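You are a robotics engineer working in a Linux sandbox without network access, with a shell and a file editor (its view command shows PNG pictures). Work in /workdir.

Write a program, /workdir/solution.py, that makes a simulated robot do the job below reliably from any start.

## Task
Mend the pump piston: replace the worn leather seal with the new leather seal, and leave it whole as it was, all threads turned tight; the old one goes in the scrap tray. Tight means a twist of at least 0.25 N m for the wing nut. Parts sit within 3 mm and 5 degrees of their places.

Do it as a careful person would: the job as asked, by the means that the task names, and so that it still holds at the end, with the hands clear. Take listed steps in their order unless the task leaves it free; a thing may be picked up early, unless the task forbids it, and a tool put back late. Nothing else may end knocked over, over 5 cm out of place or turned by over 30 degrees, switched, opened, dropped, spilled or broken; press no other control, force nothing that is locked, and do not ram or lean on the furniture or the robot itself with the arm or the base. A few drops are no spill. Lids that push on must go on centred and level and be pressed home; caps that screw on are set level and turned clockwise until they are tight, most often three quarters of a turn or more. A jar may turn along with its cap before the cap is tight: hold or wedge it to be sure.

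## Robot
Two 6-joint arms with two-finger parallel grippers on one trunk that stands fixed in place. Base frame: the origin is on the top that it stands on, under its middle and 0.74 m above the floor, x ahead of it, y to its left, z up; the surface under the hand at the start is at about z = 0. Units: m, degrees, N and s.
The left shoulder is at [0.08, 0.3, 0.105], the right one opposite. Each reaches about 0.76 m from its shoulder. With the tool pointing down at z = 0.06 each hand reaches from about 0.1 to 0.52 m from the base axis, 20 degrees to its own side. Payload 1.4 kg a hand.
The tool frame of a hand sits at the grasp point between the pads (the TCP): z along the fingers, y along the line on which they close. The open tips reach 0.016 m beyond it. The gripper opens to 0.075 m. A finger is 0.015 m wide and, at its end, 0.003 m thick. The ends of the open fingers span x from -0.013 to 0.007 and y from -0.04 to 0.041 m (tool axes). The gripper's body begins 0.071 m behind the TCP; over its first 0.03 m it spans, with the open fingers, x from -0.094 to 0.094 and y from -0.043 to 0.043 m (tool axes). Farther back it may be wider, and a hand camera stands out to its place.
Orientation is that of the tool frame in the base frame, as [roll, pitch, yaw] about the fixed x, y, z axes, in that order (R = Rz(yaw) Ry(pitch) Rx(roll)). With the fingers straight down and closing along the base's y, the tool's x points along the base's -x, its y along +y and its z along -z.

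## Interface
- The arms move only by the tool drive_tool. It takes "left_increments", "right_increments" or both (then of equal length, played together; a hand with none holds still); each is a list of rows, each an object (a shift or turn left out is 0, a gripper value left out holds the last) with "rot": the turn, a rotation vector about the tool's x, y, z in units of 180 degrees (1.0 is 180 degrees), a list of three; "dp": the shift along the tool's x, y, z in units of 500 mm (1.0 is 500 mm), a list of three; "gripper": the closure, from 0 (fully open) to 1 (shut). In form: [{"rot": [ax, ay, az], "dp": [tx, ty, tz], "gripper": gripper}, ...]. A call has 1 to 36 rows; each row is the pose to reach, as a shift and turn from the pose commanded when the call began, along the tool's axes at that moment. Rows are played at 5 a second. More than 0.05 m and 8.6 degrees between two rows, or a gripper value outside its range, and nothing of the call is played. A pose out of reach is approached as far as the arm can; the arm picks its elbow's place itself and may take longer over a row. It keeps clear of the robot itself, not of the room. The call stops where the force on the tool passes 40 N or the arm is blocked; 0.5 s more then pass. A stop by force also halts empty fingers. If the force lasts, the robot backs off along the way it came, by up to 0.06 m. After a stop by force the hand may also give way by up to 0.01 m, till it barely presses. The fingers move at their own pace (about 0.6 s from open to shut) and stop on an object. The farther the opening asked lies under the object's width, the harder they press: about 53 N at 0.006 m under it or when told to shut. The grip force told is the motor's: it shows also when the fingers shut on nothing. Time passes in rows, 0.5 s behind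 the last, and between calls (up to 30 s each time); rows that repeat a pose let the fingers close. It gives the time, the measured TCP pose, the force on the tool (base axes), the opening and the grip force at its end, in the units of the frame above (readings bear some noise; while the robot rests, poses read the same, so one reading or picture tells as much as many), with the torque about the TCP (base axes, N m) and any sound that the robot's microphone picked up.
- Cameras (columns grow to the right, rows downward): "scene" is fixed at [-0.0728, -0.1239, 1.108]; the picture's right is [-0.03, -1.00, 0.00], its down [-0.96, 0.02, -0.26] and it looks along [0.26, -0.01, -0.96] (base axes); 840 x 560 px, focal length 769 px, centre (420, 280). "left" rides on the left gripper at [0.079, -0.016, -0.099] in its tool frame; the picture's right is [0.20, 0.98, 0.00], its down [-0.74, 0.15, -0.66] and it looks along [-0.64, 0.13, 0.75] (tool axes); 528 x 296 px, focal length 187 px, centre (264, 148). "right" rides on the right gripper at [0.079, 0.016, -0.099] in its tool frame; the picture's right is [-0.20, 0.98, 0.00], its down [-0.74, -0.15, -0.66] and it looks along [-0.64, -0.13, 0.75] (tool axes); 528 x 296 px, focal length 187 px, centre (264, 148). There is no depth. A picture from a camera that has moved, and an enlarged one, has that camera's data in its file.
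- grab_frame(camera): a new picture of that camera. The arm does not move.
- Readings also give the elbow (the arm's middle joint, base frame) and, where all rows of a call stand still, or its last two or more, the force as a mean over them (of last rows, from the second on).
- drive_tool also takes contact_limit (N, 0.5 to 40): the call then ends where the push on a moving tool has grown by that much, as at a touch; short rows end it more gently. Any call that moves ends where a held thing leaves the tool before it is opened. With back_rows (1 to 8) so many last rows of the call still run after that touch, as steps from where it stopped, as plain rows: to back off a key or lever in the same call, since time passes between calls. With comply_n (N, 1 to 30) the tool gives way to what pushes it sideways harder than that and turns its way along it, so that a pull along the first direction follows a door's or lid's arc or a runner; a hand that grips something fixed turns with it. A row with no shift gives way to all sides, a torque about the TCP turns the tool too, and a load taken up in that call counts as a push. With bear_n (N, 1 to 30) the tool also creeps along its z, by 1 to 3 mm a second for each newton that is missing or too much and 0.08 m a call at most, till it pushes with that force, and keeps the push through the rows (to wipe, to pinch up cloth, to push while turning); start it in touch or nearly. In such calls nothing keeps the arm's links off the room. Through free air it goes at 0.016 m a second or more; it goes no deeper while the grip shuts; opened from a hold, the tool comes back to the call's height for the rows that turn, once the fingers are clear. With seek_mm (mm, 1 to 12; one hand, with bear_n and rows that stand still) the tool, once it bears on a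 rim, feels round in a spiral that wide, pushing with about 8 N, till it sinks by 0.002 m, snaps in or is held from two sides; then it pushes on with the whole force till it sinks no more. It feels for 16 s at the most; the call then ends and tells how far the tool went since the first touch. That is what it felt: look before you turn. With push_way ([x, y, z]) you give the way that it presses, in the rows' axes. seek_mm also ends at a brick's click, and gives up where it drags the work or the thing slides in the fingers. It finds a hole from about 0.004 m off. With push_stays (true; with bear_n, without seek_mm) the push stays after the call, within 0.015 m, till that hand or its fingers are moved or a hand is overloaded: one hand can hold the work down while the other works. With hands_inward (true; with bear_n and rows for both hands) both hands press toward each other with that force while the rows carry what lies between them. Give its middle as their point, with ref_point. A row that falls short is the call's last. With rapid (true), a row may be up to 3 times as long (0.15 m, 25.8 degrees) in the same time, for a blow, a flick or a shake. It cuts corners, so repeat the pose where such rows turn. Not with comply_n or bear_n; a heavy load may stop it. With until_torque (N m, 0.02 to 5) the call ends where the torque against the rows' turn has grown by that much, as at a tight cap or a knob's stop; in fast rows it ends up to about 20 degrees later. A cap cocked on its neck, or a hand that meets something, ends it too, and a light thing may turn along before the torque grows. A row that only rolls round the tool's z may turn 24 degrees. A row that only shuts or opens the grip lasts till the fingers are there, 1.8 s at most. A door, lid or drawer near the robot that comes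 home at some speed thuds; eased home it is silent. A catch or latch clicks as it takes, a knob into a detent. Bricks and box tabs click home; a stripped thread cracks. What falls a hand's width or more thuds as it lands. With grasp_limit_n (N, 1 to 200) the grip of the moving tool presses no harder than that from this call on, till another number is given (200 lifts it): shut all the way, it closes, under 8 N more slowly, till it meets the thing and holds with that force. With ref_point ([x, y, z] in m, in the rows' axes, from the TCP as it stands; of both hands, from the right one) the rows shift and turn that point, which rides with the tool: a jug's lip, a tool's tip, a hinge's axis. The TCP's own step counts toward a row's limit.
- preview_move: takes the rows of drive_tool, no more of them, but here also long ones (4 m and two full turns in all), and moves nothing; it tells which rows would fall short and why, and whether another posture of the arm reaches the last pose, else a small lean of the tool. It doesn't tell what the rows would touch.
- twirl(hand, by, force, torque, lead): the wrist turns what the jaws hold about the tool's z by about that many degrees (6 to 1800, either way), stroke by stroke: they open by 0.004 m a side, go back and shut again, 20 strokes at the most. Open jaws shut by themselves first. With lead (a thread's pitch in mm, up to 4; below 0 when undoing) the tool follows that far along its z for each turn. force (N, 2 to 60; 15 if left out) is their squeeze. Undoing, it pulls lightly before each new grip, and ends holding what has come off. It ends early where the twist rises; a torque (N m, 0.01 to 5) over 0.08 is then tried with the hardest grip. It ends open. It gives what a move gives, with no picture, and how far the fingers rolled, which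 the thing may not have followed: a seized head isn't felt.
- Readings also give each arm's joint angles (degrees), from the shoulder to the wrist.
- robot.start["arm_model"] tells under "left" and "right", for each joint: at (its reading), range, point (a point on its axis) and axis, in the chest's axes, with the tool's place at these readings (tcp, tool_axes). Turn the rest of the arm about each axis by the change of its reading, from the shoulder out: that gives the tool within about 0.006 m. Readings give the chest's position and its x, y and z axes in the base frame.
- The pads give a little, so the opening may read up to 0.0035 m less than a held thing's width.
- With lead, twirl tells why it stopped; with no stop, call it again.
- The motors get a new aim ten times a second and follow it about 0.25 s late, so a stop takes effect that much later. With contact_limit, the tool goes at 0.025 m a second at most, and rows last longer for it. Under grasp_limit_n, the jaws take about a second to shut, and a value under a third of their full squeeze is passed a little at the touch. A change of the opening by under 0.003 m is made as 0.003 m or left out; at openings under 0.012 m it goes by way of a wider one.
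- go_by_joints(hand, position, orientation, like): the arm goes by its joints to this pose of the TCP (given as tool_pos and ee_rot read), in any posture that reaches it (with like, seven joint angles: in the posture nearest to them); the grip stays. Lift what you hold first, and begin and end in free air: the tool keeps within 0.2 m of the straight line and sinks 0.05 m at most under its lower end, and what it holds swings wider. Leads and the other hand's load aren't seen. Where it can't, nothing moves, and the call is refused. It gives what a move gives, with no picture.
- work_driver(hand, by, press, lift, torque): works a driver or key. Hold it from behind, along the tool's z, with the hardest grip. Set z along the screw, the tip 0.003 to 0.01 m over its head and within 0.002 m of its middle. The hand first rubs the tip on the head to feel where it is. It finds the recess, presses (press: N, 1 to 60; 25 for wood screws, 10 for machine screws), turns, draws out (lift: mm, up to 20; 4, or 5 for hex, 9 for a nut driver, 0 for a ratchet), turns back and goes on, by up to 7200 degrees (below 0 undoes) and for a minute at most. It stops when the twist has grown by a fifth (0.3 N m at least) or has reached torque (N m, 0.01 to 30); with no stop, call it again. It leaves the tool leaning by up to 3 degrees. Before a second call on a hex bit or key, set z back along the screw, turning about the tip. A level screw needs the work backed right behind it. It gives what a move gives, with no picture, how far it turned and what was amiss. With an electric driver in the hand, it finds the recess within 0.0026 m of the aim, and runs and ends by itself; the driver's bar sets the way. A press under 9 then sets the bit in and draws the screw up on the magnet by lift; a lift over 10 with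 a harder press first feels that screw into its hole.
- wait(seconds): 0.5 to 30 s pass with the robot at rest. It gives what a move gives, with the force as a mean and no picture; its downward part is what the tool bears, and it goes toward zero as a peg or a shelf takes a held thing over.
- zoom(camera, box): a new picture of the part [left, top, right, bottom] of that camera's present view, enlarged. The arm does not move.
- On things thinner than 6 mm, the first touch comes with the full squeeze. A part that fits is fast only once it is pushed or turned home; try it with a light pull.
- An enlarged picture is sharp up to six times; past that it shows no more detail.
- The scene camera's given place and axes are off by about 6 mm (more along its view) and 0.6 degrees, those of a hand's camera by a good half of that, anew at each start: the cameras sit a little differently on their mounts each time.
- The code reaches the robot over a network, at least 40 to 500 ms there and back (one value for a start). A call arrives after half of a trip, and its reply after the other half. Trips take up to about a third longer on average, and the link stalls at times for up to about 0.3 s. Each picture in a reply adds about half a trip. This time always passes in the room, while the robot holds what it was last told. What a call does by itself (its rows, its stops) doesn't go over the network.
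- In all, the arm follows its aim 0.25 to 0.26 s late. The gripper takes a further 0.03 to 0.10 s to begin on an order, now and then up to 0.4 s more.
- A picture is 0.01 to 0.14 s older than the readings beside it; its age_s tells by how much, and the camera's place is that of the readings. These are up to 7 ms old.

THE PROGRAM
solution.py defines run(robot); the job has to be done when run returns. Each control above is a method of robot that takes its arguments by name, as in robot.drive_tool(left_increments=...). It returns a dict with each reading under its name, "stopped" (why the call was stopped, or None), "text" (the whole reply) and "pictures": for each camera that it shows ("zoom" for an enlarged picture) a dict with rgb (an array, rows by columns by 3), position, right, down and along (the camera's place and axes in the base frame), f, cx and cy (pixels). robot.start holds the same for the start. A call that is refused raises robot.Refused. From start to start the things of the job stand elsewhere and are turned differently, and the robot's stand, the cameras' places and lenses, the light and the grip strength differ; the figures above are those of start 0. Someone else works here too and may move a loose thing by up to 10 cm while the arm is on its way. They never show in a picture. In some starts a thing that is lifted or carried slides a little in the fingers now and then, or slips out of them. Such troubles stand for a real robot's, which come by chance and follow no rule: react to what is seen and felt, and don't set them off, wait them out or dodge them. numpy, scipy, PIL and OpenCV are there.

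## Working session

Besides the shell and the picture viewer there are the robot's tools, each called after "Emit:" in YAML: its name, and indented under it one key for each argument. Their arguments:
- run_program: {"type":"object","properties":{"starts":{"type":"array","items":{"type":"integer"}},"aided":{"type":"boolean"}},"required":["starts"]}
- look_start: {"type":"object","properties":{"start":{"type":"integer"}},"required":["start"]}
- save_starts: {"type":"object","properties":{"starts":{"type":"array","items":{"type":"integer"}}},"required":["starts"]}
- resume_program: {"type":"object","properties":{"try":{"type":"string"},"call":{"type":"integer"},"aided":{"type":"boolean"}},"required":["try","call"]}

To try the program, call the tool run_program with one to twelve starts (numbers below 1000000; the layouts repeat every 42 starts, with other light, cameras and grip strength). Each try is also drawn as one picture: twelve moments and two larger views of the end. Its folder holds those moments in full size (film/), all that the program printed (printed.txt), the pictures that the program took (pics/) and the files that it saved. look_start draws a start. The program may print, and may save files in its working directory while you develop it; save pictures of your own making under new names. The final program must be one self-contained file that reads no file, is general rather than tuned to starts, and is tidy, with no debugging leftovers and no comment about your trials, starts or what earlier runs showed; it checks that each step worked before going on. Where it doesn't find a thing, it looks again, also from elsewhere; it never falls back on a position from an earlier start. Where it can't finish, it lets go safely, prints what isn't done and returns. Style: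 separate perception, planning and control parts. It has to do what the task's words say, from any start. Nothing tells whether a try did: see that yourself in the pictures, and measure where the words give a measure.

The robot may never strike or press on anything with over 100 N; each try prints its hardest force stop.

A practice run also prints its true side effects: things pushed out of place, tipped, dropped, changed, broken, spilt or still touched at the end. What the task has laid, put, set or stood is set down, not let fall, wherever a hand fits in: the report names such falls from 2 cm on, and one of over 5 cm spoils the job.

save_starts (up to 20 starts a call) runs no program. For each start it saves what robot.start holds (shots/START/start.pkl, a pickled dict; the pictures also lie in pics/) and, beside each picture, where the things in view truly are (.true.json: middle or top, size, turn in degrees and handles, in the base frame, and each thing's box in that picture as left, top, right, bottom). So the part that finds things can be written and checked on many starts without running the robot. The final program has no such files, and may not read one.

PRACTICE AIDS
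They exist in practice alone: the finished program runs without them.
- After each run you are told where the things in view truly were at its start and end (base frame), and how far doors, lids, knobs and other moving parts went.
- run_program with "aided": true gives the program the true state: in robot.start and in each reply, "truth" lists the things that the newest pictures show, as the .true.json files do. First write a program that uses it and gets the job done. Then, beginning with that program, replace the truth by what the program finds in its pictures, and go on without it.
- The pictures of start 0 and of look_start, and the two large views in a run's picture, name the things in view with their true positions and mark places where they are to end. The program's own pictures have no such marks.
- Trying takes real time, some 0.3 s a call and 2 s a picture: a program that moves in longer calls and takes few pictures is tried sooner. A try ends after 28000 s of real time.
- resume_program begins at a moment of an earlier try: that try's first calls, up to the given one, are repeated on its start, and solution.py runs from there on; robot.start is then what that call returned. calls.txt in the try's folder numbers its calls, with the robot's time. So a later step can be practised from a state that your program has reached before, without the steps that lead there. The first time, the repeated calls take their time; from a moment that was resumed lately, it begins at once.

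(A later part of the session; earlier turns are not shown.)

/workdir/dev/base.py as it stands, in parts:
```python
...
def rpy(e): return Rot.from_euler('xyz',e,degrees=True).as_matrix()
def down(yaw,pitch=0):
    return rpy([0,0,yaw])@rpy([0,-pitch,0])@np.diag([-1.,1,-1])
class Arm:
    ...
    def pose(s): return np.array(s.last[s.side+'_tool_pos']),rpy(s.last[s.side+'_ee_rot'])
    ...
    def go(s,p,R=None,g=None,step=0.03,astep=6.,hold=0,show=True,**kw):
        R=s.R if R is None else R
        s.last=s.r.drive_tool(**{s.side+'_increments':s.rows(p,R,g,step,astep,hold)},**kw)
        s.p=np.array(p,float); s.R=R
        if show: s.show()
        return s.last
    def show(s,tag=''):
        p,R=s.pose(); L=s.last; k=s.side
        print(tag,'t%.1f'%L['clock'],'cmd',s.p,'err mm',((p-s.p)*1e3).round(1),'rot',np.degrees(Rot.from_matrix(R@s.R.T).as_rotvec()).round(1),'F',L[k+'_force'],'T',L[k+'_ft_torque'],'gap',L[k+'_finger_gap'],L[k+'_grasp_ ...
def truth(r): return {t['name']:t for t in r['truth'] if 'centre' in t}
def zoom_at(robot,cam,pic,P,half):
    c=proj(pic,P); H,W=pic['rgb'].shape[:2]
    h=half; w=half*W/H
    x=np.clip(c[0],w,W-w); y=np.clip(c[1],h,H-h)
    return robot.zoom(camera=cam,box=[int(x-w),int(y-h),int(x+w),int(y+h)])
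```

```bash
cd /workdir; cut -c1-260 runs/005_start10/printed.txt | head -100; ls runs/005_start10/pics | head -30;  ls runs/005_start10/pics | wc; head -20 runs/005_start10/calls.txt | cut -c1-200
```

```text
{'stopped': None, 'text': 'left hand would fall short: row 5, 6, 7, 8, 9, 10, 11 (row 5: joint 4 at its end (1 is at the shoulder); short by 0.006 m and 0.0 degrees; no clear posture reaches the last pose from here; it does with the tool turned by [0.0, -15.0,
 t1.4 cmd [0.3496 0.2924 0.1595] err mm [11.3 -0.7 -2.7] rot [-1.  -1.4  0.1] F [7.6, 0.2, 4.7] T [-0.1, -0.12, -0.02] gap 0.075 0.1 q [0.9, 15.3, 0.0, 79.7, 83.5, 89.0, 1.0] None
clock: 1.4
left_tool_pos: [0.3609, 0.2917, 0.1568]
left_ee_rot: [-179.0, 1.4, -179.9]
left_force: [7.6, 0.2, 4.7]
left_ft_torque: [-0.1, -0.12, -0.02]
left_finger_gap: 0.075
left_grasp_force: 0.1
left_joint angles: [0.9, 15.3, 0.0, 79.7, 83.5, 89.0, 1.0]
left_elbow: [0.1502, 0.2989, 0.36]
right_tool_pos: [0.3994, -0.2919, 0.1222]
right_ee_rot: [178.8, -0.6, 179.6]
right_force: [0.1, 0.0, -0.5]
right_ft_torque: [-0.02, -0.01, -0.02]
right_finger_gap: 0.075
right_grasp_force: 0.1
right_joint angles: [0.7, 25.6, 0.0, 73.9, 81.1, 88.8, 1.1]
right_elbow: [0.1939, -0.298, 0.343]
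left joints allow a turn about the tool's z of: [120.0, -120.0]
chest position: [0.0001, -0.0001, 0.105]
chest axes: [[1.0, 0.0, 0.0], [0.0, 1.0, 0.0], [0.0, 0.0, 1.0]] dict_keys(['stopped', 'text', 'clock', 'left_tool_pos', 'left_ee_rot', 'left_force', 'left_ft_torque', 'left_finger_gap', 'left_grasp_force', 'left_joint angles', 'left_elbow', 'right_tool_pos', '
 t3.3 cmd [0.31  0.07  0.165] err mm [ 4.3 37.  -2.5] rot [-1.9 -0.4  6.8] F [-6.9, 5.2, -6.1] T [-0.13, -0.04, -0.07] gap 0.075 0.1 q [36.4, 19.9, 0.0, 72.3, 86.3, 88.8, 1.3] None
 t4.9 cmd [0.31  0.07  0.165] err mm [ 3.9 36.9 -2.3] rot [-1.8 -0.3  6.8] F [-6.6, 4.7, -4.5] T [-0.15, -0.04, -0.09] gap 0.075 0.1 q [36.5, 19.9, 0.0, 72.2, 86.4, 88.8, 1.3] None
taken dict_keys(['stopped', 'text', 'taken', 'truth', 'pictures'])
 t6.1 cmd [0.311 0.07  0.165] err mm [ 3.1 37.  -2.3] rot [-1.8 -0.3  6.8] F [-7.0, 4.6, -5.0] T [-0.15, -0.03, -0.04] gap 0.075 0.0 q [36.5, 19.9, 0.0, 72.2, 86.4, 88.9, 1.3] None
 t6.9 cmd [0.312 0.07  0.165] err mm [ 3.  36.8 -2.1] rot [-1.7 -0.4  6.8] F [-7.6, 5.6, -5.7] T [-0.15, -0.06, -0.06] gap 0.075 0.3 q [36.4, 20.1, 0.0, 72.0, 86.5, 88.9, 1.3] None
 t7.7 cmd [0.313 0.07  0.165] err mm [ 2.5 36.8 -1.9] rot [-1.8 -0.5  6.8] F [-7.7, 5.6, -6.0] T [-0.18, -0.07, 0.01] gap 0.075 0.1 q [36.4, 20.1, 0.0, 71.9, 86.5, 89.0, 1.2] None
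 t8.5 cmd [0.314 0.07  0.165] err mm [ 2.9 36.1 -1.8] rot [-1.9 -0.6  6.9] F [-8.0, 5.3, -5.2] T [-0.19, 0.0, -0.02] gap 0.075 0.2 q [36.4, 20.4, 0.0, 71.4, 86.5, 89.0, 1.2] None
 t9.3 cmd [0.313 0.07  0.165] err mm [ 4.  35.9 -1.8] rot [-1.9 -0.6  6.9] F [-6.1, 3.0, -3.7] T [-0.12, -0.02, 0.02] gap 0.075 0.0 q [36.4, 20.4, 0.0, 71.4, 86.5, 89.0, 1.2] None
 t10.1 cmd [0.312 0.07  0.165] err mm [ 4.7 35.8 -1.7] rot [-1.8 -0.6  6.8] F [-5.4, 4.0, -3.9] T [-0.17, -0.05, -0.02] gap 0.075 0.0 q [36.4, 20.4, 0.0, 71.4, 86.5, 89.0, 1.2] None
 t10.8 cmd [0.311 0.07  0.165] err mm [ 5.5 35.4 -1.9] rot [-1.9 -0.6  6.7] F [-4.0, 3.6, -3.7] T [-0.18, -0.04, -0.03] gap 0.075 0.1 q [36.5, 20.4, 0.0, 71.4, 86.5, 89.0, 1.3] None
 t11.6 cmd [0.31  0.07  0.165] err mm [ 6.3 35.1 -1.9] rot [-1.9 -0.6  6.7] F [-3.0, 4.1, -2.5] T [-0.12, 0.0, -0.04] gap 0.075 0.0 q [36.6, 20.4, 0.0, 71.4, 86.5, 89.0, 1.3] None
 t12.4 cmd [0.309 0.07  0.165] err mm [ 7.2 35.  -1.9] rot [-1.9 -0.6  6.7] F [-2.7, 3.1, -2.9] T [-0.18, -0.04, -0.05] gap 0.075 0.0 q [36.6, 20.4, 0.0, 71.4, 86.5, 89.0, 1.3] None
 t13.2 cmd [0.308 0.07  0.165] err mm [ 8.2 34.9 -1.9] rot [-1.9 -0.6  6.7] F [-1.7, 1.5, -0.9] T [-0.17, -0.01, -0.03] gap 0.075 0.0 q [36.6, 20.4, 0.0, 71.4, 86.5, 89.0, 1.3] None
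 t14.0 cmd [0.307 0.07  0.165] err mm [ 9.  34.7 -1.4] rot [-1.9 -0.6  6.6] F [-1.0, 0.6, 0.5] T [-0.13, -0.01, -0.07] gap 0.075 0.1 q [36.6, 20.4, 0.0, 71.4, 86.5, 89.0, 1.3] None
 t14.8 cmd [0.306 0.07  0.165] err mm [ 9.6 34.1 -1.6] rot [-1.8 -0.7  6.5] F [0.9, -0.9, 1.1] T [-0.12, -0.03, -0.04] gap 0.075 0.1 q [36.8, 20.4, 0.0, 71.4, 86.5, 89.0, 1.3] None
 t15.6 cmd [0.307 0.07  0.165] err mm [ 8.6 34.1 -1.7] rot [-1.8 -0.7  6.5] F [1.1, 1.0, 0.8] T [-0.12, -0.02, -0.1] gap 0.075 0.1 q [36.8, 20.4, 0.0, 71.4, 86.5, 89.0, 1.3] None
 t16.4 cmd [0.308 0.07  0.165] err mm [ 7.6 34.2 -1.7] rot [-1.8 -0.7  6.5] F [-0.4, 0.6, -0.8] T [-0.15, -0.01, -0.08] gap 0.075 0.1 q [36.8, 20.4, 0.0, 71.4, 86.5, 89.0, 1.3] None
 t17.2 cmd [0.309 0.07  0.165] err mm [ 6.7 34.3 -1.7] rot [-1.8 -0.7  6.5] F [-1.6, 1.5, -1.2] T [-0.13, -0.01, -0.03] gap 0.075 0.1 q [36.8, 20.4, 0.0, 71.4, 86.5, 89.0, 1.3] None
 t17.9 cmd [0.31  0.07  0.165] err mm [ 5.9 34.6 -1.7] rot [-1.8 -0.6  6.6] F [-3.8, 2.6, -2.3] T [-0.14, 0.0, -0.04] gap 0.075 0.0 q [36.7, 20.4, 0.0, 71.4, 86.5, 89.0, 1.3] None

 t18.8 cmd [0.31  0.071 0.165] err mm [ 5.9 33.6 -1.7] rot [-1.8 -0.6  6.6] F [-3.0, 2.3, -1.9] T [-0.13, -0.02, -0.02] gap 0.075 0.1 q [36.7, 20.4, 0.0, 71.4, 86.5, 89.0, 1.3] None
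 t19.6 cmd [0.31  0.072 0.165] err mm [ 6.2 33.  -1.7] rot [-1.8 -0.7  6.7] F [-1.4, 0.4, -0.8] T [-0.11, 0.0, -0.03] gap 0.075 0.0 q [36.6, 20.4, 0.0, 71.4, 86.5, 89.0, 1.3] None
 t20.3 cmd [0.31  0.073 0.165] err mm [ 6.5 32.3 -1.6] rot [-1.8 -0.7  6.7] F [0.8, -0.2, 0.1] T [-0.15, -0.02, -0.01] gap 0.075 0.0 q [36.5, 20.4, 0.0, 71.4, 86.5, 89.0, 1.3] None
 t21.1 cmd [0.31  0.074 0.165] err mm [ 6.4 31.3 -1.7] rot [-1.8 -0.7  6.7] F [-0.4, -0.4, 0.3] T [-0.11, 0.01, 0.02] gap 0.075 0.0 q [36.5, 20.4, 0.0, 71.4, 86.5, 89.0, 1.3] None
 t21.9 cmd [0.31  0.073 0.165] err mm [ 6.4 32.4 -1.7] rot [-1.8 -0.7  6.7] F [0.7, 0.1, 0.9] T [-0.12, -0.01, 0.02] gap 0.075 0.1 q [36.5, 20.4, 0.0, 71.4, 86.5, 89.0, 1.3] None
 t22.8 cmd [0.31  0.072 0.165] err mm [ 6.3 33.3 -1.7] rot [-1.8 -0.6  6.7] F [-1.5, 1.2, 0.5] T [-0.16, -0.01, -0.03] gap 0.075 0.1 q [36.6, 20.4, 0.0, 71.4, 86.5, 89.0, 1.3] None
 t23.7 cmd [0.31  0.071 0.165] err mm [ 6.  33.9 -1.7] rot [-1.8 -0.6  6.6] F [-2.1, 1.8, -2.0] T [-0.12, -0.07, -0.07] gap 0.075 0.0 q [36.6, 20.4, 0.0, 71.4, 86.5, 89.0, 1.3] None
 t24.5 cmd [0.31  0.07  0.165] err mm [ 5.9 34.6 -1.7] rot [-1.8 -0.6  6.6] F [-3.3, 3.7, -2.8] T [-0.09, -0.02, -0.04] gap 0.075 0.0 q [36.7, 20.5, 0.0, 71.4, 86.6, 89.0, 1.3] None
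 t25.3 cmd [0.31  0.069 0.165] err mm [ 5.6 35.2 -1.7] rot [-1.8 -0.6  6.5] F [-5.3, 4.6, -4.3] T [-0.14, -0.04, -0.04] gap 0.075 0.1 q [36.8, 20.5, 0.0, 71.3, 86.6, 89.0, 1.3] None
 t26.1 cmd [0.31  0.068 0.165] err mm [ 5.6 36.2 -1.6] rot [-1.8 -0.6  6.5] F [-4.3, 4.0, -2.8] T [-0.12, -0.06, -0.03] gap 0.075 0.0 q [36.8, 20.5, 0.0, 71.3, 86.6, 89.0, 1.3] None
 t26.8 cmd [0.31  0.067 0.165] err mm [ 5.5 37.1 -1.6] rot [-1.8 -0.6  6.5] F [-6.6, 6.0, -6.3] T [-0.14, -0.04, -0.08] gap 0.075 0.0 q [36.8, 20.5, 0.0, 71.3, 86.6, 89.0, 1.3] None
 t27.6 cmd [0.31  0.066 0.165] err mm [ 5.5 37.9 -2.2] rot [-1.7 -0.5  6.5] F [-6.6, 6.5, -6.0] T [-0.14, 0.04, -0.08] gap 0.075 0.0 q [36.8, 20.6, 0.0, 71.3, 86.6, 89.0, 1.3] None
 t28.4 cmd [0.31  0.067 0.165] err mm [ 5.5 36.9 -2.2] rot [-1.7 -0.5  6.5] F [-6.9, 5.7, -5.4] T [-0.13, -0.05, -0.08] gap 0.075 0.0 q [36.8, 20.6, 0.0, 71.2, 86.6, 89.0, 1.3] None
 t29.2 cmd [0.31  0.068 0.165] err mm [ 5.7 36.  -2.1] rot [-1.7 -0.5  6.5] F [-5.6, 4.4, -3.8] T [-0.16, -0.04, -0.02] gap 0.075 0.0 q [36.8, 20.6, 0.0, 71.2, 86.6, 89.1, 1.3] None
 t30.0 cmd [0.31  0.069 0.165] err mm [ 5.8 35.1 -2.1] rot [-1.8 -0.6  6.5] F [-2.9, 2.7, -2.6] T [-0.14, -0.06, -0.02] gap 0.075 0.2 q [36.8, 20.6, 0.0, 71.2, 86.6, 89.1, 1.3] None
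 t30.8 cmd [0.31  0.07  0.165] err mm [ 6.2 34.4 -2.1] rot [-1.8 -0.6  6.6] F [-3.1, 2.0, -2.4] T [-0.18, 0.01, -0.04] gap 0.075 0.1 q [36.7, 20.6, 0.0, 71.2, 86.6, 89.1, 1.3] None

 t31.6 cmd [0.31  0.07  0.166] err mm [ 6.2 34.4 -3.1] rot [-1.8 -0.6  6.6] F [-2.5, 1.9, -1.3] T [-0.16, -0.04, -0.02] gap 0.075 0.1 q [36.7, 20.6, 0.0, 71.2, 86.6, 89.1, 1.3] None
 t32.4 cmd [0.31  0.07  0.167] err mm [ 6.3 34.6 -4. ] rot [-1.7 -0.5  6.6] F [-4.5, 2.5, -1.9] T [-0.17, -0.03, -0.01] gap 0.075 0.0 q [36.7, 20.6, 0.0, 71.2, 86.6, 89.1, 1.3] None
 t33.2 cmd [0.31  0.07  0.168] err mm [ 5.8 34.7 -4.9] rot [-1.7 -0.5  6.6] F [-3.3, 3.1, -2.0] T [-0.16, -0.04, 0.0] gap 0.075 0.1 q [36.7, 20.6, 0.0, 71.2, 86.7, 89.1, 1.3] None
 t34.0 cmd [0.31  0.07  0.169] err mm [ 5.7 34.8 -5.8] rot [-1.7 -0.5  6.6] F [-2.6, 2.0, -3.4] T [-0.15, -0.07, -0.03] gap 0.075 0.1 q [36.7, 20.6, 0.0, 71.2, 86.8, 89.1, 1.3] None
 t34.8 cmd [0.31  0.07  0.168] err mm [ 5.7 34.8 -4.8] rot [-1.7 -0.5  6.6] F [-3.6, 2.9, -3.6] T [-0.15, -0.04, -0.02] gap 0.075 0.1 q [36.7, 20.6, 0.0, 71.2, 86.8, 89.1, 1.3] None
 t35.6 cmd [0.31  0.07  0.167] err mm [ 5.8 34.6 -3.8] rot [-1.7 -0.5  6.6] F [-3.7, 3.2, -3.0] T [-0.13, -0.02, -0.06] gap 0.075 0.0 q [36.7, 20.6, 0.0, 71.2, 86.8, 89.1, 1.3] None
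 t36.4 cmd [0.31  0.07  0.166] err mm [ 6.1 34.7 -2.9] rot [-1.7 -0.5  6.6] F [-2.6, 1.9, -1.8] T [-0.14, 0.02, -0.01] gap 0.075 0.0 q [36.7, 20.6, 0.0, 71.2, 86.7, 89.1, 1.3] None
 t37.2 cmd [0.31  0.07  0.165] err mm [ 6.  34.6 -1.9] rot [-1.7 -0.5  6.6] F [-2.8, 3.1, -1.3] T [-0.14, -0.04, -0.04] gap 0.075 0.0 q [36.7, 20.6, 0.0, 71.2, 86.7, 89.1, 1.3] None
 t38.0 cmd [0.31  0.07  0.164] err mm [ 6.3 34.6 -0.9] rot [-1.6 -0.6  6.6] F [-0.9, 1.4, -1.5] T [-0.11, 0.02, -0.03] gap 0.075 0.0 q [36.7, 20.6, 0.0, 71.2, 86.7, 89.1, 1.3] None
 t38.8 cmd [0.31  0.07  0.163] err mm [ 6.4 34.7  0. ] rot [-1.7 -0.7  6.7] F [-0.5, -0.4, 0.0] T [-0.07, 0.02, -0.01] gap 0.075 0.1 q [36.6, 20.6, 0.0, 71.2, 86.6, 89.1, 1.3] None
 t39.5 cmd [0.31  0.07  0.162] err mm [ 6.3 34.4  1. ] rot [-1.6 -0.6  6.6] F [-1.7, 0.9, -0.3] T [-0.1, 0.0, -0.03] gap 0.075 0.0 q [36.7, 20.6, 0.0, 71.2, 86.6, 89.1, 1.3] None
 t40.3 cmd [0.31  0.07  0.161] err mm [ 6.5 34.7  1.9] rot [-1.7 -0.7  6.7] F [-0.2, -0.6, 1.1] T [-0.07, 0.04, -0.06] gap 0.075 0.1 q [36.6, 20.6, 0.0, 71.2, 86.6, 89.1, 1.3] None
 t41.1 cmd [0.31  0.07  0.162] err mm [ 6.4 34.7  0.8] rot [-1.6 -0.6  6.7] F [-2.0, 1.5, -0.2] T [-0.09, 0.02, -0.06] gap 0.075 0.0 q [36.7, 20.6, 0.0, 71.2, 86.6, 89.1, 1.3] None
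 t41.9 cmd [0.31  0.07  0.163] err mm [ 6.2 34.7 -0.1] rot [-1.6 -0.6  6.7] F [-2.8, 1.9, -1.2] T [-0.12, -0.04, -0.02] gap 0.075 0.1 q [36.7, 20.6, 0.0, 71.2, 86.7, 89.1, 1.3] None
 t42.7 cmd [0.31  0.07  0.164] err mm [ 6.1 34.8 -1.1] rot [-1.6 -0.5  6.7] F [-3.7, 3.6, -3.5] T [-0.13, -0.07, -0.01] gap 0.075 0.0 q [36.7, 20.7, 0.0, 71.1, 86.7, 89.1, 1.3] None
 t43.5 cmd [0.31  0.07  0.165] err mm [ 6.  34.8 -2. ] rot [-1.6 -0.5  6.7] F [-4.2, 2.2, -4.0] T [-0.14, -0.06, -0.05] gap 0.075 0.0 q [36.7, 20.7, 0.0, 71.1, 86.8, 89.1, 1.3] None

000_left.json
000_left.png
000_right.json
000_right.png
000_scene.json
000_scene.png
005_left.json
005_left.png
006_zoom.json
006_zoom.png
008_zoom.json
008_zoom.png
     12      12     166
1 0.2 s preview_move
2 1.4 s drive_tool
3 3.3 s drive_tool
4 4.9 s wait
5 5.0 s grab_frame
6 5.1 s zoom
7 5.3 s zoom
8 6.1 s drive_tool
9 6.9 s drive_tool
10 7.7 s drive_tool
11 8.5 s drive_tool
12 9.3 s drive_tool
13 10.1 s drive_tool
14 10.8 s drive_tool
15 11.6 s drive_tool
16 12.4 s drive_tool
17 13.2 s drive_tool
18 14.0 s drive_tool
19 14.8 s drive_tool
20 15.6 s drive_tool
```

View /workdir/runs/005_start10/film.png

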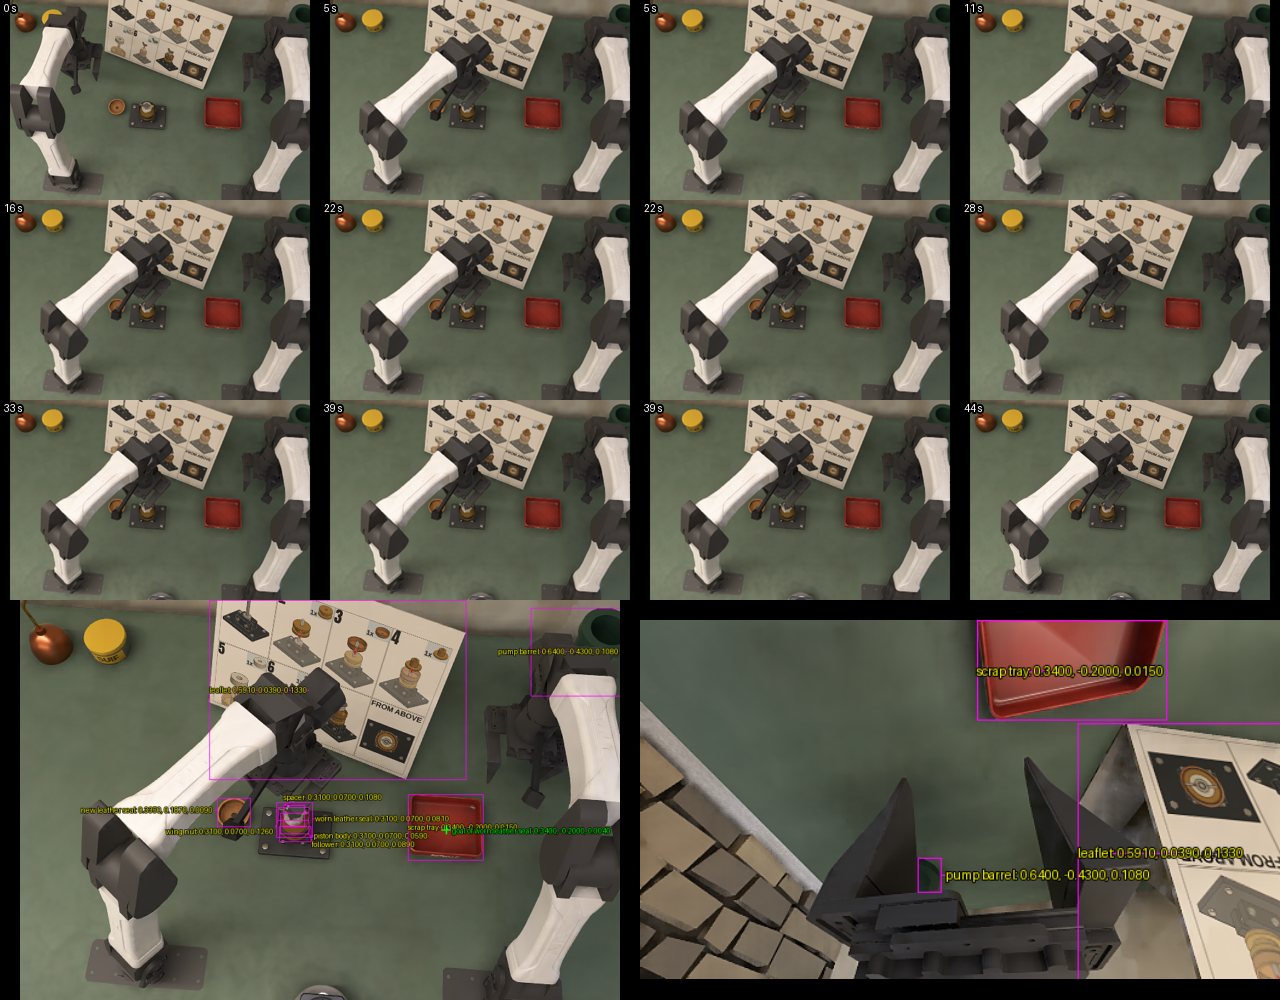

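View /workdir/runs/005_start10/pics/005_left.png

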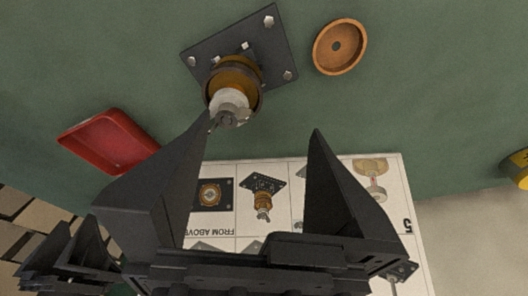

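View /workdir/runs/005_start10/pics/006_zoom.png

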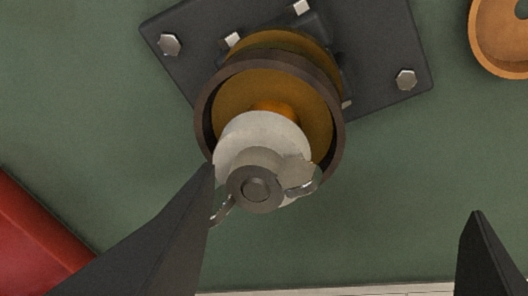

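```bash
cd /workdir; head -1 runs/005_start10/printed.txt; grep dict_keys runs/005_start10/printed.txt; cat runs/005_start10/pics/005_left.json runs/005_start10/pics/006_zoom.json
```

```text
{'stopped': None, 'text': 'left hand would fall short: row 5, 6, 7, 8, 9, 10, 11 (row 5: joint 4 at its end (1 is at the shoulder); short by 0.006 m and 0.0 degrees; no clear posture reaches the last pose from here; it does with the tool turned by [0.0, -15.0, 0.0] degrees about the base axes)', 'left hand would fall short': 'row 5, 6, 7, 8, 9, 10, 11 (row 5: joint 4 at its end (1 is at the shoulder); short by 0.006 m and 0.0 degrees; no clear posture reaches the last pose from here; it does with the tool turned by [0.0, -15.0, 0.0] degrees about the base axes)', 'truth': [{'name': 'piston body', 'centre': [0.31, 0.07, 0.059], 'size': [0.057, 0.057, 0.026], 'yaw': -90.0, 'tilt': 0, 'foot_top_z': [0.046, 0.072]}, {'name': 'new leather seal', 'centre': [0.335, 0.187, 0.009], 'size': [0.061, 0.061, 0.017], 'yaw': 5.0, 'tilt': 0, 'foot_top_z': [0.0, 0.017]}, {'name': 'follower', 'centre': [0.31, 0.07, 0.089], 'size': [0.05, 0.05, 0.026], 'yaw': -90.0, 'tilt': 0, 'foot_top_z': [0.076, 0.102]}, {'name': 'spacer', 'centre': [0.31, 0.07, 0.108], 'size': [0.035, 0.035, 0.012], 'yaw': -90.0, 'tilt': 0, 'foot_top_z': [0.102, 0.114]}, {'name': 'wing nut', 'centre': [0.31, 0.07, 0.126], 'size': [0.05, 0.02, 0.023], 'yaw': -90.0, 'tilt': 0, 'foot_top_z': [0.114, 0.137]}, {'name': 'worn leather seal', 'centre': [0.31, 0.07, 0.081], 'size': [0.061, 0.061, 0.017], 'yaw': -90.0, 'tilt': 0, 'foot_top_z': [0.072, 0.089]}, {'name': 'scrap tray', 'top': [0.34, -0.2, 0.004], 'size': [0.12, 0.1], 'yaw': -90.0}, {'name': 'scrap tray', 'centre': [0.34, -0.2, 0.015], 'size': [0.13, 0.11, 0.03], 'yaw': -90.0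, 'tilt': 0, 'foot_top_z': [0.0, 0.03]}, {'name': 'pump barrel', 'centre': [0.64, -0.43, 0.108], 'size': [0.106, 0.106, 0.215], 'yaw': -90.0, 'tilt': 0, 'foot_top_z': [0.0, 0.215]}, {'name': 'leaflet', 'centre': [0.591, 0.039, 0.133], 'size': [0.42, 0.193, 0.265], 'yaw': -109.0, 'tilt': 0, 'foot_top_z': [0.0, 0.265]}, {'name': 'tallow tin', 'centre': [0.68, 0.49, 0.023], 'size': [0.082, 0.082, 0.045], 'yaw': -80.0, 'tilt': 0, 'foot_top_z': [0.0, 0.045]}, {'name': 'bench oiler', 'centre': [0.67, 0.61, 0.086], 'size': [0.08, 0.08, 0.172], 'yaw': -60.0, 'tilt': 0, 'foot_top_z': [0.0, 0.172]}], 'pictures': {}}
chest axes: [[1.0, 0.0, 0.0], [0.0, 1.0, 0.0], [0.0, 0.0, 1.0]] dict_keys(['stopped', 'text', 'clock', 'left_tool_pos', 'left_ee_rot', 'left_force', 'left_ft_torque', 'left_finger_gap', 'left_grasp_force', 'left_joint angles', 'left_elbow', 'right_tool_pos', 'right_ee_rot', 'right_force', 'right_ft_torque', 'right_finger_gap', 'right_grasp_force', 'right_joint angles', 'right_elbow', "left joints allow a turn about the tool's z of", 'chest position', 'chest axes', 'truth', 'pictures']) dict_keys([])
taken dict_keys(['stopped', 'text', 'taken', 'truth', 'pictures'])
{"position": [0.2388, 0.1425, 0.2607], "right": [0.3981, 0.917, -0.0249], "down": [0.6859, -0.2796, 0.6718], "along": [0.6091, -0.2844, -0.7403], "f": 187.2, "cx": 264.0, "cy": 148.0, "age_s": 0.034}{"position": [0.2389, 0.1425, 0.2607], "right": [0.3981, 0.917, -0.0249], "down": [0.6859, -0.2796, 0.6718], "along": [0.6092, -0.2844, -0.7403], "f": 461.8, "cx": 347.9, "cy": 259.0, "age_s": 0.031}
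```

```bash
cd /workdir; cat >> dev/base.py <<'E'
STD=('clock','left_','right_','chest ','left joints allow','right joints allow')
def extra(r):
    return ' | '.join(l for l in r['text'].split('\n') if not l.startswith(STD))
def _show(s,tag=''):
    p,R=s.pose(); L=s.last; k=s.side
    print(tag,'t%.1f'%L['clock'],'cmd',s.p,'e',((p-s.p)*1e3).round(1),np.degrees(Rot.from_matrix(R@s.R.T).as_rotvec()).round(1),'F',L[k+'_force'],'T',L[k+'_ft_torque'],'g',L[k+'_finger_gap'],L[k+'_grasp_force'],L['stopped'] or '',extra(L))
Arm.show=_show
E
cat > dev/e2.py <<'E'
def dither(a,amp,n,per,ramp):
    rows=[]
    for i in range(n):
        k=(1-i/(n-1)); ph=2*np.pi*i/per
        v=np.array([1,0.7,0.7])*amp*k*np.cos(ph); w=np.array([1,1,1])*np.radians(ramp)*k*np.cos(ph)
        rows.append({'dp':list(v/0.5),'rot':list(w/np.pi)})
    a.last=a.r.drive_tool(**{a.side+'_increments':rows}); a.show('dither %s %s %s'%(amp,per,ramp))
def run(robot):
    a=Arm(robot,'left'); T=truth(robot.start); P=np.array(T['wing nut']['centre'])
    r=a.go(a.p+[-0.05,0,0.045],down(0))
    r=a.go([P[0]-0.02,P[1],0.165],down(-42))
    r=a.go([P[0]-0.02,P[1],0.165],down(-42))
    for p in ([0.30,0.2,0.15],[0.28,0.18,0.15],[0.281,0.18,0.15]):
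        try:
            a.last=robot.go_by_joints(hand='left',position=p,orientation=[180,0,160]); a.p=np.array(p); a.R=rpy([180,0,160]); a.show('gbj')
        except robot.Refused as e: print('refused',e)
    for amp,per,ramp in ((0.004,2,1),(0.008,2,2),(0.004,4,1),(0.008,4,2)):
        a.go(a.p+[0.02,0.02,0],show=False); a.go(a.p-[0.02,0.02,0]); dither(a,amp,24,per,ramp)
        a.go(a.p-[0.02,0.02,0],show=False); a.go(a.p+[0.02,0.02,0]); dither(a,amp,24,per,ramp)
    for i in range(3):
        a.go(a.p+[0.02,0.02,0],show=False); a.go(a.p-[0.02,0.02,0],step=0.003)
        a.last=robot.wait(seconds=10); a.show('wait')
E
cat dev/base.py dev/e2.py > solution.py
```

```text
(no output)
```

Emit:
run_program:
  starts: [10]
  aided: true

```text
start 10: the program ran to its end; ended at 105 s after 39 calls; force stops 0; side effects: none; picture: runs/006_start10/film.png
truly, at the start (base frame, m): piston body middle [0.31, 0.07, 0.059], turned -90.0 degrees; new leather seal middle [0.335, 0.187, 0.009], turned 5.0 degrees; follower middle [0.31, 0.07, 0.089], turned -90.0 degrees; spacer middle [0.31, 0.07, 0.108], turned -90.0 degrees; wing nut middle [0.31, 0.07, 0.126], turned -90.0 degrees; worn leather seal middle [0.31, 0.07, 0.081], turned -90.0 degrees; scrap tray top [0.34, -0.2, 0.004], turned -90.0 degrees; scrap tray middle [0.34, -0.2, 0.015], turned -90.0 degrees; pump barrel middle [0.64, -0.43, 0.108], turned -90.0 degrees; leaflet middle [0.591, 0.039, 0.133], turned -109.0 degrees; tallow tin middle [0.68, 0.49, 0.023], turned -80.0 degrees; bench oiler middle [0.67, 0.61, 0.086], turned -60.0 degrees
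truly, at the end (base frame, m): piston body middle [0.31, 0.07, 0.059], turned -90.0 degrees; new leather seal middle [0.335, 0.187, 0.009], turned 5.0 degrees; follower middle [0.31, 0.07, 0.089], turned -90.0 degrees; spacer middle [0.31, 0.07, 0.108], turned -90.0 degrees; wing nut middle [0.31, 0.07, 0.126], turned -90.0 degrees; worn leather seal middle [0.31, 0.07, 0.081], turned -90.0 degrees; scrap tray top [0.34, -0.2, 0.004], turned -90.0 degrees; scrap tray middle [0.34, -0.2, 0.015], turned -90.0 degrees; pump barrel middle [0.64, -0.43, 0.108], turned -90.0 degrees; leaflet middle [0.591, 0.039, 0.133], turned -109.0 degrees
e [-7.   0.8 -1.7] [0.4 1.4 1.3] F [-1.8, -0.1, -2.3] T [0.03, 0.1, 0.08] g 0.075 0.0  
dither 0.004 2 1 t20.9 cmd [0.281 0.18  0.15 ] e [-5.9  2.  -1.5] [ 0.4  1.3 -0.1] F [-2.0, -0.2, -2.0] T [0.04, 0.12, 0.01] g 0.075 0.0  
 t22.4 cmd [0.281 0.18  0.15 ] e [0.  1.1 0.4] [ 0.1  0.8 -1.4] F [4.1, -2.5, 2.8] T [0.05, 0.08, -0.07] g 0.075 0.1  
dither 0.008 2 2 t27.8 cmd [0.281 0.18  0.15 ] e [-3.7  0.8 -2.7] [ 0.5  1.5 -0.1] F [1.9, -0.7, -0.1] T [0.01, 0.08, 0.0] g 0.075 0.0  
 t29.4 cmd [0.281 0.18  0.15 ] e [-6.9 -0.4 -2. ] [0.5 1.4 1.2] F [-1.6, 0.4, -2.5] T [-0.04, 0.07, 0.09] g 0.075 0.0  
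dither 0.008 2 2 t34.8 cmd [0.281 0.18  0.15 ] e [-4.3  1.6 -0.9] [0.3 1.2 0.2] F [-1.6, 1.3, -0.9] T [0.03, 0.05, -0.01] g 0.075 0.0  
 t36.4 cmd [0.281 0.18  0.15 ] e [2.5 1.  0.1] [ 0.2  0.7 -1.2] F [5.0, -3.2, 4.4] T [0.1, 0.01, -0.1] g 0.075 0.0  
dither 0.004 4 1 t41.8 cmd [0.281 0.18  0.15 ] e [-2.2  0.  -2.7] [ 0.5  1.5 -0.2] F [1.7, -1.2, 1.1] T [-0.02, 0.09, -0.02] g 0.075 0.1  
 t43.3 cmd [0.281 0.18  0.15 ] e [-7.1 -0.8 -1.3] [0.4 1.2 1.3] F [-1.9, 0.0, -1.4] T [-0.04, 0.1, 0.09] g 0.075 0.1  
dither 0.004 4 1 t48.7 cmd [0.281 0.18  0.15 ] e [-4.5  2.2 -0.6] [0.2 1.  0.2] F [-1.5, 0.0, -1.1] T [0.03, 0.06, 0.05] g 0.075 0.1  
 t50.3 cmd [0.281 0.18  0.15 ] e [ 1.   1.5 -0.3] [ 0.2  0.8 -1.2] F [5.4, -1.6, 3.2] T [0.06, 0.02, -0.1] g 0.075 0.0  
dither 0.008 4 2 t55.7 cmd [0.281 0.18  0.15 ] e [-2.6  1.2 -2.9] [0.7 1.3 0.1] F [2.7, -0.9, 0.7] T [-0.02, 0.07, -0.02] g 0.075 0.1  
 t57.4 cmd [0.281 0.18  0.15 ] e [-5.8  1.  -2.3] [0.7 1.3 1.4] F [-2.9, 0.9, -3.1] T [-0.01, 0.08, 0.08] g 0.075 0.0  
dither 0.008 4 2 t62.8 cmd [0.281 0.18  0.15 ] e [-2.8  1.7  0.1] [0.4 0.7 0.2] F [-1.3, 0.8, -0.5] T [0.01, 0.05, 0.01] g 0.075 0.0  
 t66.1 cmd [0.281 0.18  0.15 ] e [ 2.7  2.4 -0.3] [ 0.4  0.7 -0.5] F [5.7, -1.3, 3.5] T [0.06, 0.07, -0.11] g 0.075 0.0  
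wait t76.7 cmd [0.281 0.18  0.15 ] e [ 1.5  2.1 -0.9] [ 0.4  0.8 -0.4] F [4.3, -0.7, 2.2] T [0.05, 0.05, -0.11] g 0.075 0.1  
 t80.1 cmd [0.281 0.18  0.15 ] e [3.3 1.6 0.3] [ 0.2  0.6 -0.4] F [5.2, -1.4, 3.7] T [0.02, 0.04, -0.09] g 0.075 0.1  
wait t90.7 cmd [0.281 0.18  0.15 ] e [ 2.5  1.4 -0.2] [ 0.2  0.7 -0.4] F [5.0, -1.2, 3.0] T [0.03, 0.05, -0.08] g 0.075 0.0  
 t94.1 cmd [0.281 0.18  0.15 ] e [3.2 2.  0.2] [ 0.2  0.5 -0.5] F [6.0, -1.8, 2.8] T [0.03, 0.03, -0.08] g 0.075 0.0  
wait t104.6 cmd [0.281 0.18  0.15 ] e [ 2.7  1.8 -0.1] [ 0.2  0.6 -0.4] F [4.5, -1.6, 2.2] T [0.02, 0.01, -0.08] g 0.075 0.0
```

```bash
cd /workdir; cat $(ls -d runs/*|tail -1)/printed.txt | head -12
```

```text
 t1.3 cmd [0.3496 0.2924 0.1595] e [11.2 -0.8 -2.4] [-1.  -1.4  0.1] F [7.6, 0.2, 4.7] T [-0.1, -0.12, -0.02] g 0.075 0.1  
 t3.5 cmd [0.29  0.07  0.165] e [-0.1  8.7 -1.5] [-1.9 -0.3  1.3] F [-6.5, 6.2, -6.0] T [-0.13, -0.01, -0.08] g 0.075 0.1  left hand out of reach, approached as far as the arm can: row 8 (row 8: joint 4 at its end (1 is at the shoulder); short by 0.01 m and 2.0 degrees)
 t4.2 cmd [0.29  0.07  0.165] e [-0.2  8.9 -1.4] [-1.8 -0.3  1.3] F [-6.6, 5.9, -4.9] T [-0.16, -0.02, -0.09] g 0.075 0.1  
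gbj t5.3 cmd [0.3  0.2  0.15] e [-3.7  0.5  2.2] [0.5 1.7 0.4] F [5.3, -3.1, 4.5] T [0.02, 0.12, 0.07] g 0.075 0.0  
gbj t6.1 cmd [0.28 0.18 0.15] e [ 0.5  1.1 -1.1] [ 0.5  1.5 -1.3] F [6.5, -3.4, 2.7] T [0.12, 0.08, -0.09] g 0.075 0.1  
gbj t6.9 cmd [0.281 0.18  0.15 ] e [-1.   0.6 -1.2] [ 0.5  1.5 -0.7] F [4.9, -3.1, 3.6] T [0.03, 0.12, -0.09] g 0.075 0.1  
 t8.5 cmd [0.281 0.18  0.15 ] e [ 0.2  1.5 -0.7] [ 0.3  1.5 -1.4] F [6.1, -1.5, 3.0] T [0.05, 0.1, -0.09] g 0.075 0.2  
dither 0.004 2 1 t13.9 cmd [0.281 0.18  0.15 ] e [-2.8  1.6 -3.5] [ 0.6  2.  -0.1] F [3.2, -2.4, -0.4] T [0.04, 0.12, -0.01] g 0.075 0.1  
 t15.5 cmd [0.281 0.18  0.15 ] e [-7.   0.8 -1.7] [0.4 1.4 1.3] F [-1.8, -0.1, -2.3] T [0.03, 0.1, 0.08] g 0.075 0.0  
dither 0.004 2 1 t20.9 cmd [0.281 0.18  0.15 ] e [-5.9  2.  -1.5] [ 0.4  1.3 -0.1] F [-2.0, -0.2, -2.0] T [0.04, 0.12, 0.01] g 0.075 0.0  
 t22.4 cmd [0.281 0.18  0.15 ] e [0.  1.1 0.4] [ 0.1  0.8 -1.4] F [4.1, -2.5, 2.8] T [0.05, 0.08, -0.07] g 0.075 0.1  
dither 0.008 2 2 t27.8 cmd [0.281 0.18  0.15 ] e [-3.7  0.8 -2.7] [ 0.5  1.5 -0.1] F [1.9, -0.7, -0.1] T [0.01, 0.08, 0.0] g 0.075 0.0  
```

```bash
cd /workdir; cat > mont.py <<'E'
import pickle,sys,numpy as np,cv2
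ss=[int(x) for x in sys.argv[2:]]
ims=[]
for s in ss:
    d=pickle.load(open(f'shots/{s}/start.pkl','rb'))
    im=cv2.resize(d['pictures']['scene']['rgb'][...,::-1].copy(),(360,240),interpolation=cv2.INTER_AREA)
    cv2.putText(im,str(s),(5,25),0,0.9,(0,255,255),2); ims.append(im)
while len(ims)%5: ims.append(ims[0]*0)
cv2.imwrite(sys.argv[1],np.vstack([np.hstack(ims[i:i+5]) for i in range(0,len(ims),5)]))
E
python3 mont.py view/m2.png 12 13 14 16 17 18 19 20 21 22 23 24 25 26 27 29 30 31 32 33 34 35 36 37 39; python3 -c "
import cv2,scipy,numpy;print(cv2.__version__,scipy.__version__,numpy.__version__)"
```

```text
4.12.0 1.16.1 2.3.5
```

View /workdir/view/m2.png

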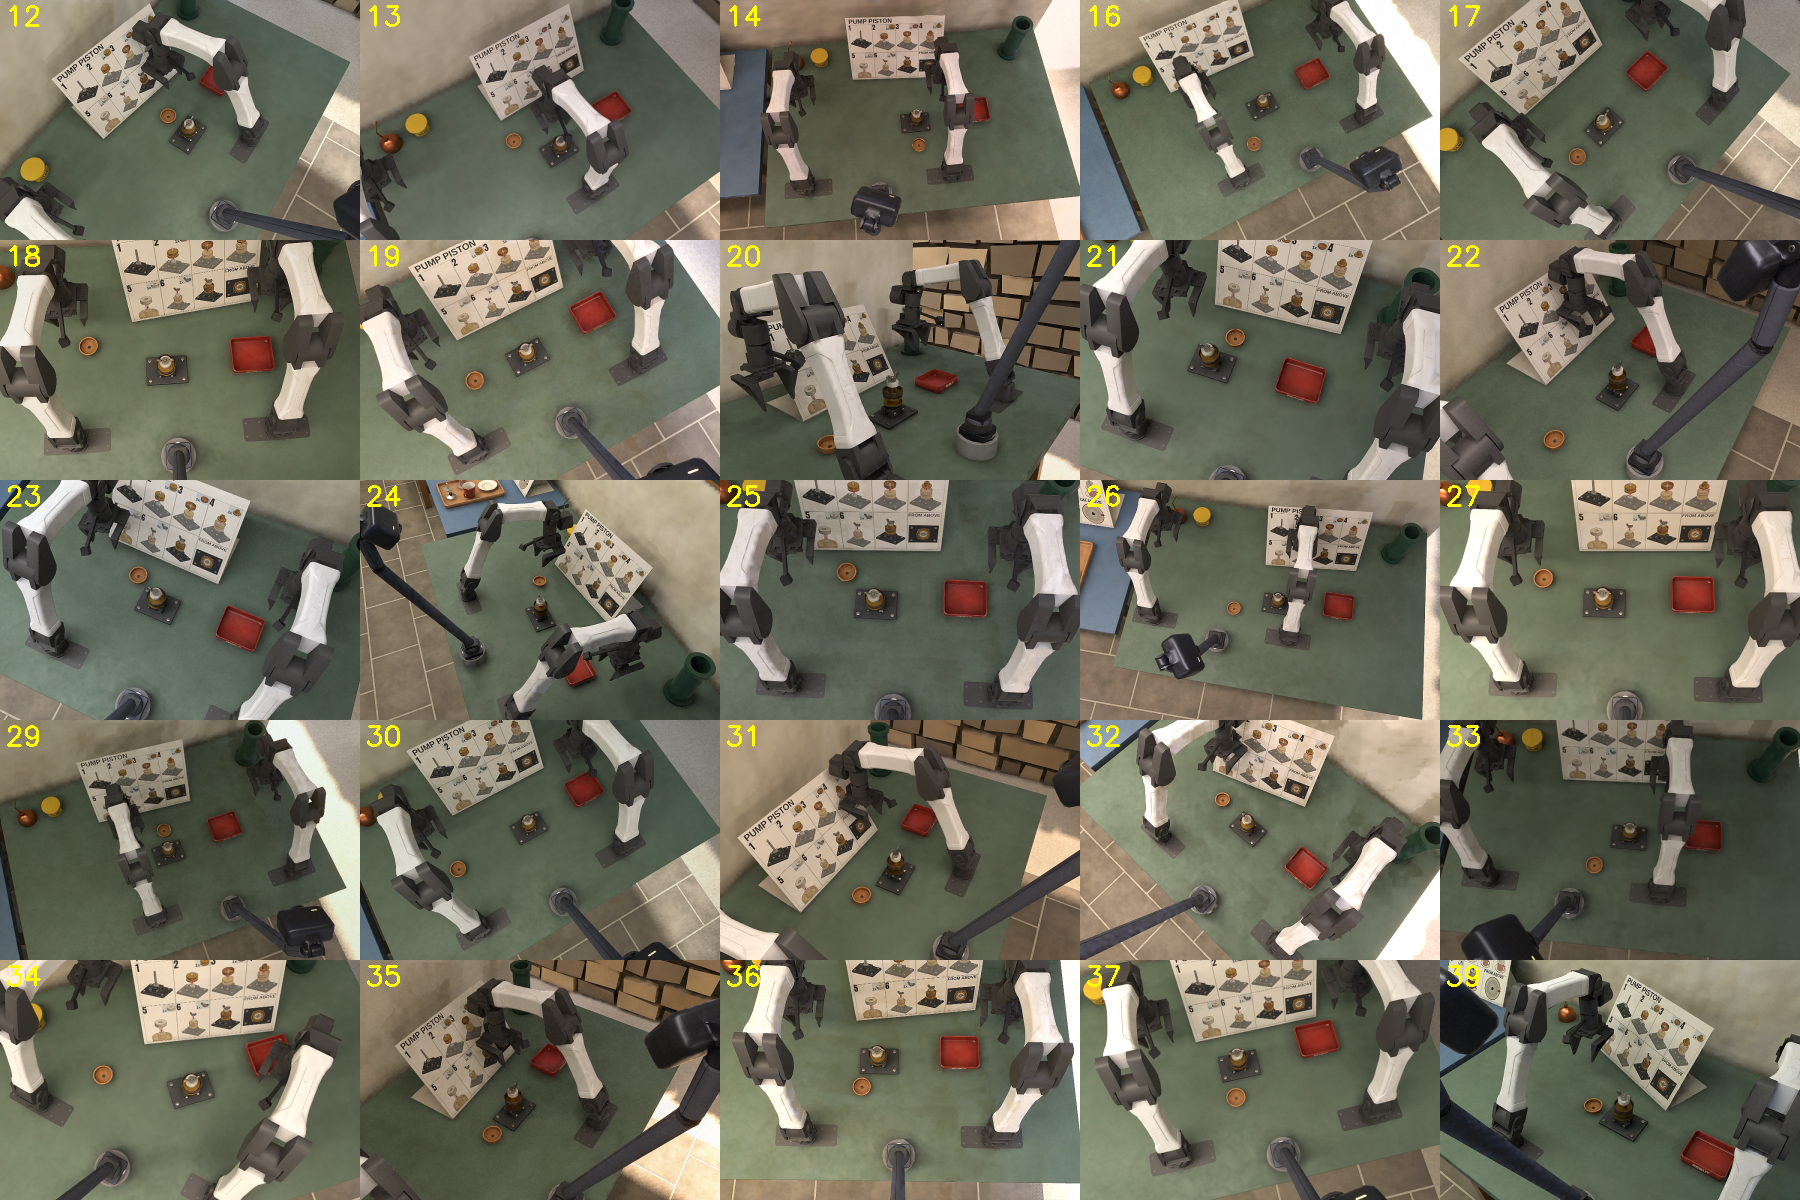

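```bash
cd /workdir; cat > dev/kin.py <<'E'
import numpy as np
from scipy.spatial.transform import Rotation as Rot
def rotv(v): return Rot.from_rotvec(v).as_matrix()
def frame(R,p):
    T=np.eye(4); T[:3,:3]=R; T[:3,3]=p; return T
class Kin:
    J=[0,1,3,4,5,6]
    def __init__(s,start,side):
        m=start['arm_model'][side]; c=np.array(start['chest position'])
        s.q0=np.radians(np.array(m['at'])[s.J]); s.lim=np.radians(np.array(m['range'])[s.J])
        s.pt=np.array(m['point'])[s.J]+c; s.ax=np.array(m['axis'])[s.J]; s.ax/=np.linalg.norm(s.ax,axis=1)[:,None]
        U,_,V=np.linalg.svd(np.array(m['tool_axes']).T)
        s.T0=frame(U@V,np.array(m['tcp'])+c); s.base=s.pt[0]
    def chain(s,q):
        T=np.eye(4); pts=[];axs=[]
        for p,a,d in zip(s.pt,s.ax,q-s.q0):
            pts.append(T[:3,:3]@p+T[:3,3]); axs.append(T[:3,:3]@a)
            R=rotv(a*d); T=T@frame(R,p-R@p)
        return T@s.T0,np.array(pts),np.array(axs)
    def fk(s,q): return s.chain(q)[0]
    def jac(s,q):
        T,p,a=s.chain(q); return np.vstack([np.cross(a,T[:3,3]-p).T,a.T])
    def ik(s,T,q=None):
        q=(s.q0 if q is None else q).copy()
        for _ in range(40):
            F,p,a=s.chain(q); e=np.r_[T[:3,3]-F[:3,3],Rot.from_matrix(T[:3,:3]@F[:3,:3].T).as_rotvec()]
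            if np.abs(e).max()<1e-6: return q
            J=np.vstack([np.cross(a,F[:3,3]-p).T,a.T]); d=np.linalg.solve(J.T@J+1e-6*np.eye(6),J.T@e)
            q+=d*min(1,0.4/np.abs(d).max())
        return None
E
cat > dev/e3.py <<'E'
def gbj(a,p,R):
    a.last=a.r.go_by_joints(hand=a.side,position=[float(x) for x in p],orientation=list(Rot.from_matrix(R).as_euler('xyz',degrees=True))); a.p=np.array(p,float); a.R=R
def run(robot):
    T=truth(robot.start); P=np.array(T['wing nut']['centre']); pic=robot.start['pictures']['scene']
    log=[]
    def shot(tag,r,cam):
        log.append((tag,{k:v for k,v in a.last.items() if k not in('pictures','truth','text')},r['pictures'][cam],a.p.copy(),a.R.copy()))
    side='left' if P[1]>0 else 'right'
    a=Arm(robot,side); K=Kin(robot.start,side)
    shot('scene_p',zoom_at(robot,'scene',pic,[P[0],P[1],0.06],58),'zoom')
    shot('scene_s',zoom_at(robot,'scene',pic,T['new leather seal']['centre'],47),'zoom')
    shot('scene_t',zoom_at(robot,'scene',pic,T['scrap tray']['centre'],60),'zoom')
    b=K.base; az=np.degrees(np.arctan2(P[1]-b[1],P[0]-b[0]))
    gbj(a,[0.33,b[1],0.15],down(0,10)); a.show()
    gbj(a,[0.38,b[1],0.14],down(0,0))
    for dz in np.arange(0.01,0.04,0.002):
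        r=robot.preview_move(**{side+'_increments':a.rows(a.p+[0,0,dz],a.R)})
        if 'short' in r['text']: print(dz,np.degrees(K.ik(frame(a.R,a.p+[0,0,dz]))).round(1),r['text'][:150]); break
    gbj(a,[0.36,b[1],0.19],down(0,20))
    rng=np.random.default_rng(1)
    n=0
    while n<26:
        yaw=az+rng.uniform(-90,90); pitch=rng.uniform(0,25)
        R=rpy([0,0,az])@rpy([rng.uniform(-8,8),-pitch,0])@down(yaw-az)
        off=rng.uniform(-0.07,0.07,2); z=rng.uniform(0.175,0.21) if np.hypot(*off)<0.2 else 0.1
        p=np.r_[P[:2]+off,z]; q=K.ik(frame(R,p))
        if q is None or (q<K.lim[:,0]+0.08).any() or (q>K.lim[:,1]-0.08).any(): continue
        try: gbj(a,p,R)
        except robot.Refused as e: print('ref',e); continue
        a.last=robot.wait(seconds=0.5); n+=1
        r=robot.grab_frame(camera=side); shot('full',r,side)
        shot('zoom',zoom_at(robot,side,r['pictures'][side],[P[0],P[1],0.04],70),'zoom')
    pickle.dump((log,{k:v for k,v in robot.start.items() if k!='pictures'},side),open('log.pkl','wb'))
E
cat dev/base.py dev/kin.py dev/e3.py > solution.py
```

```text
(no output)
```

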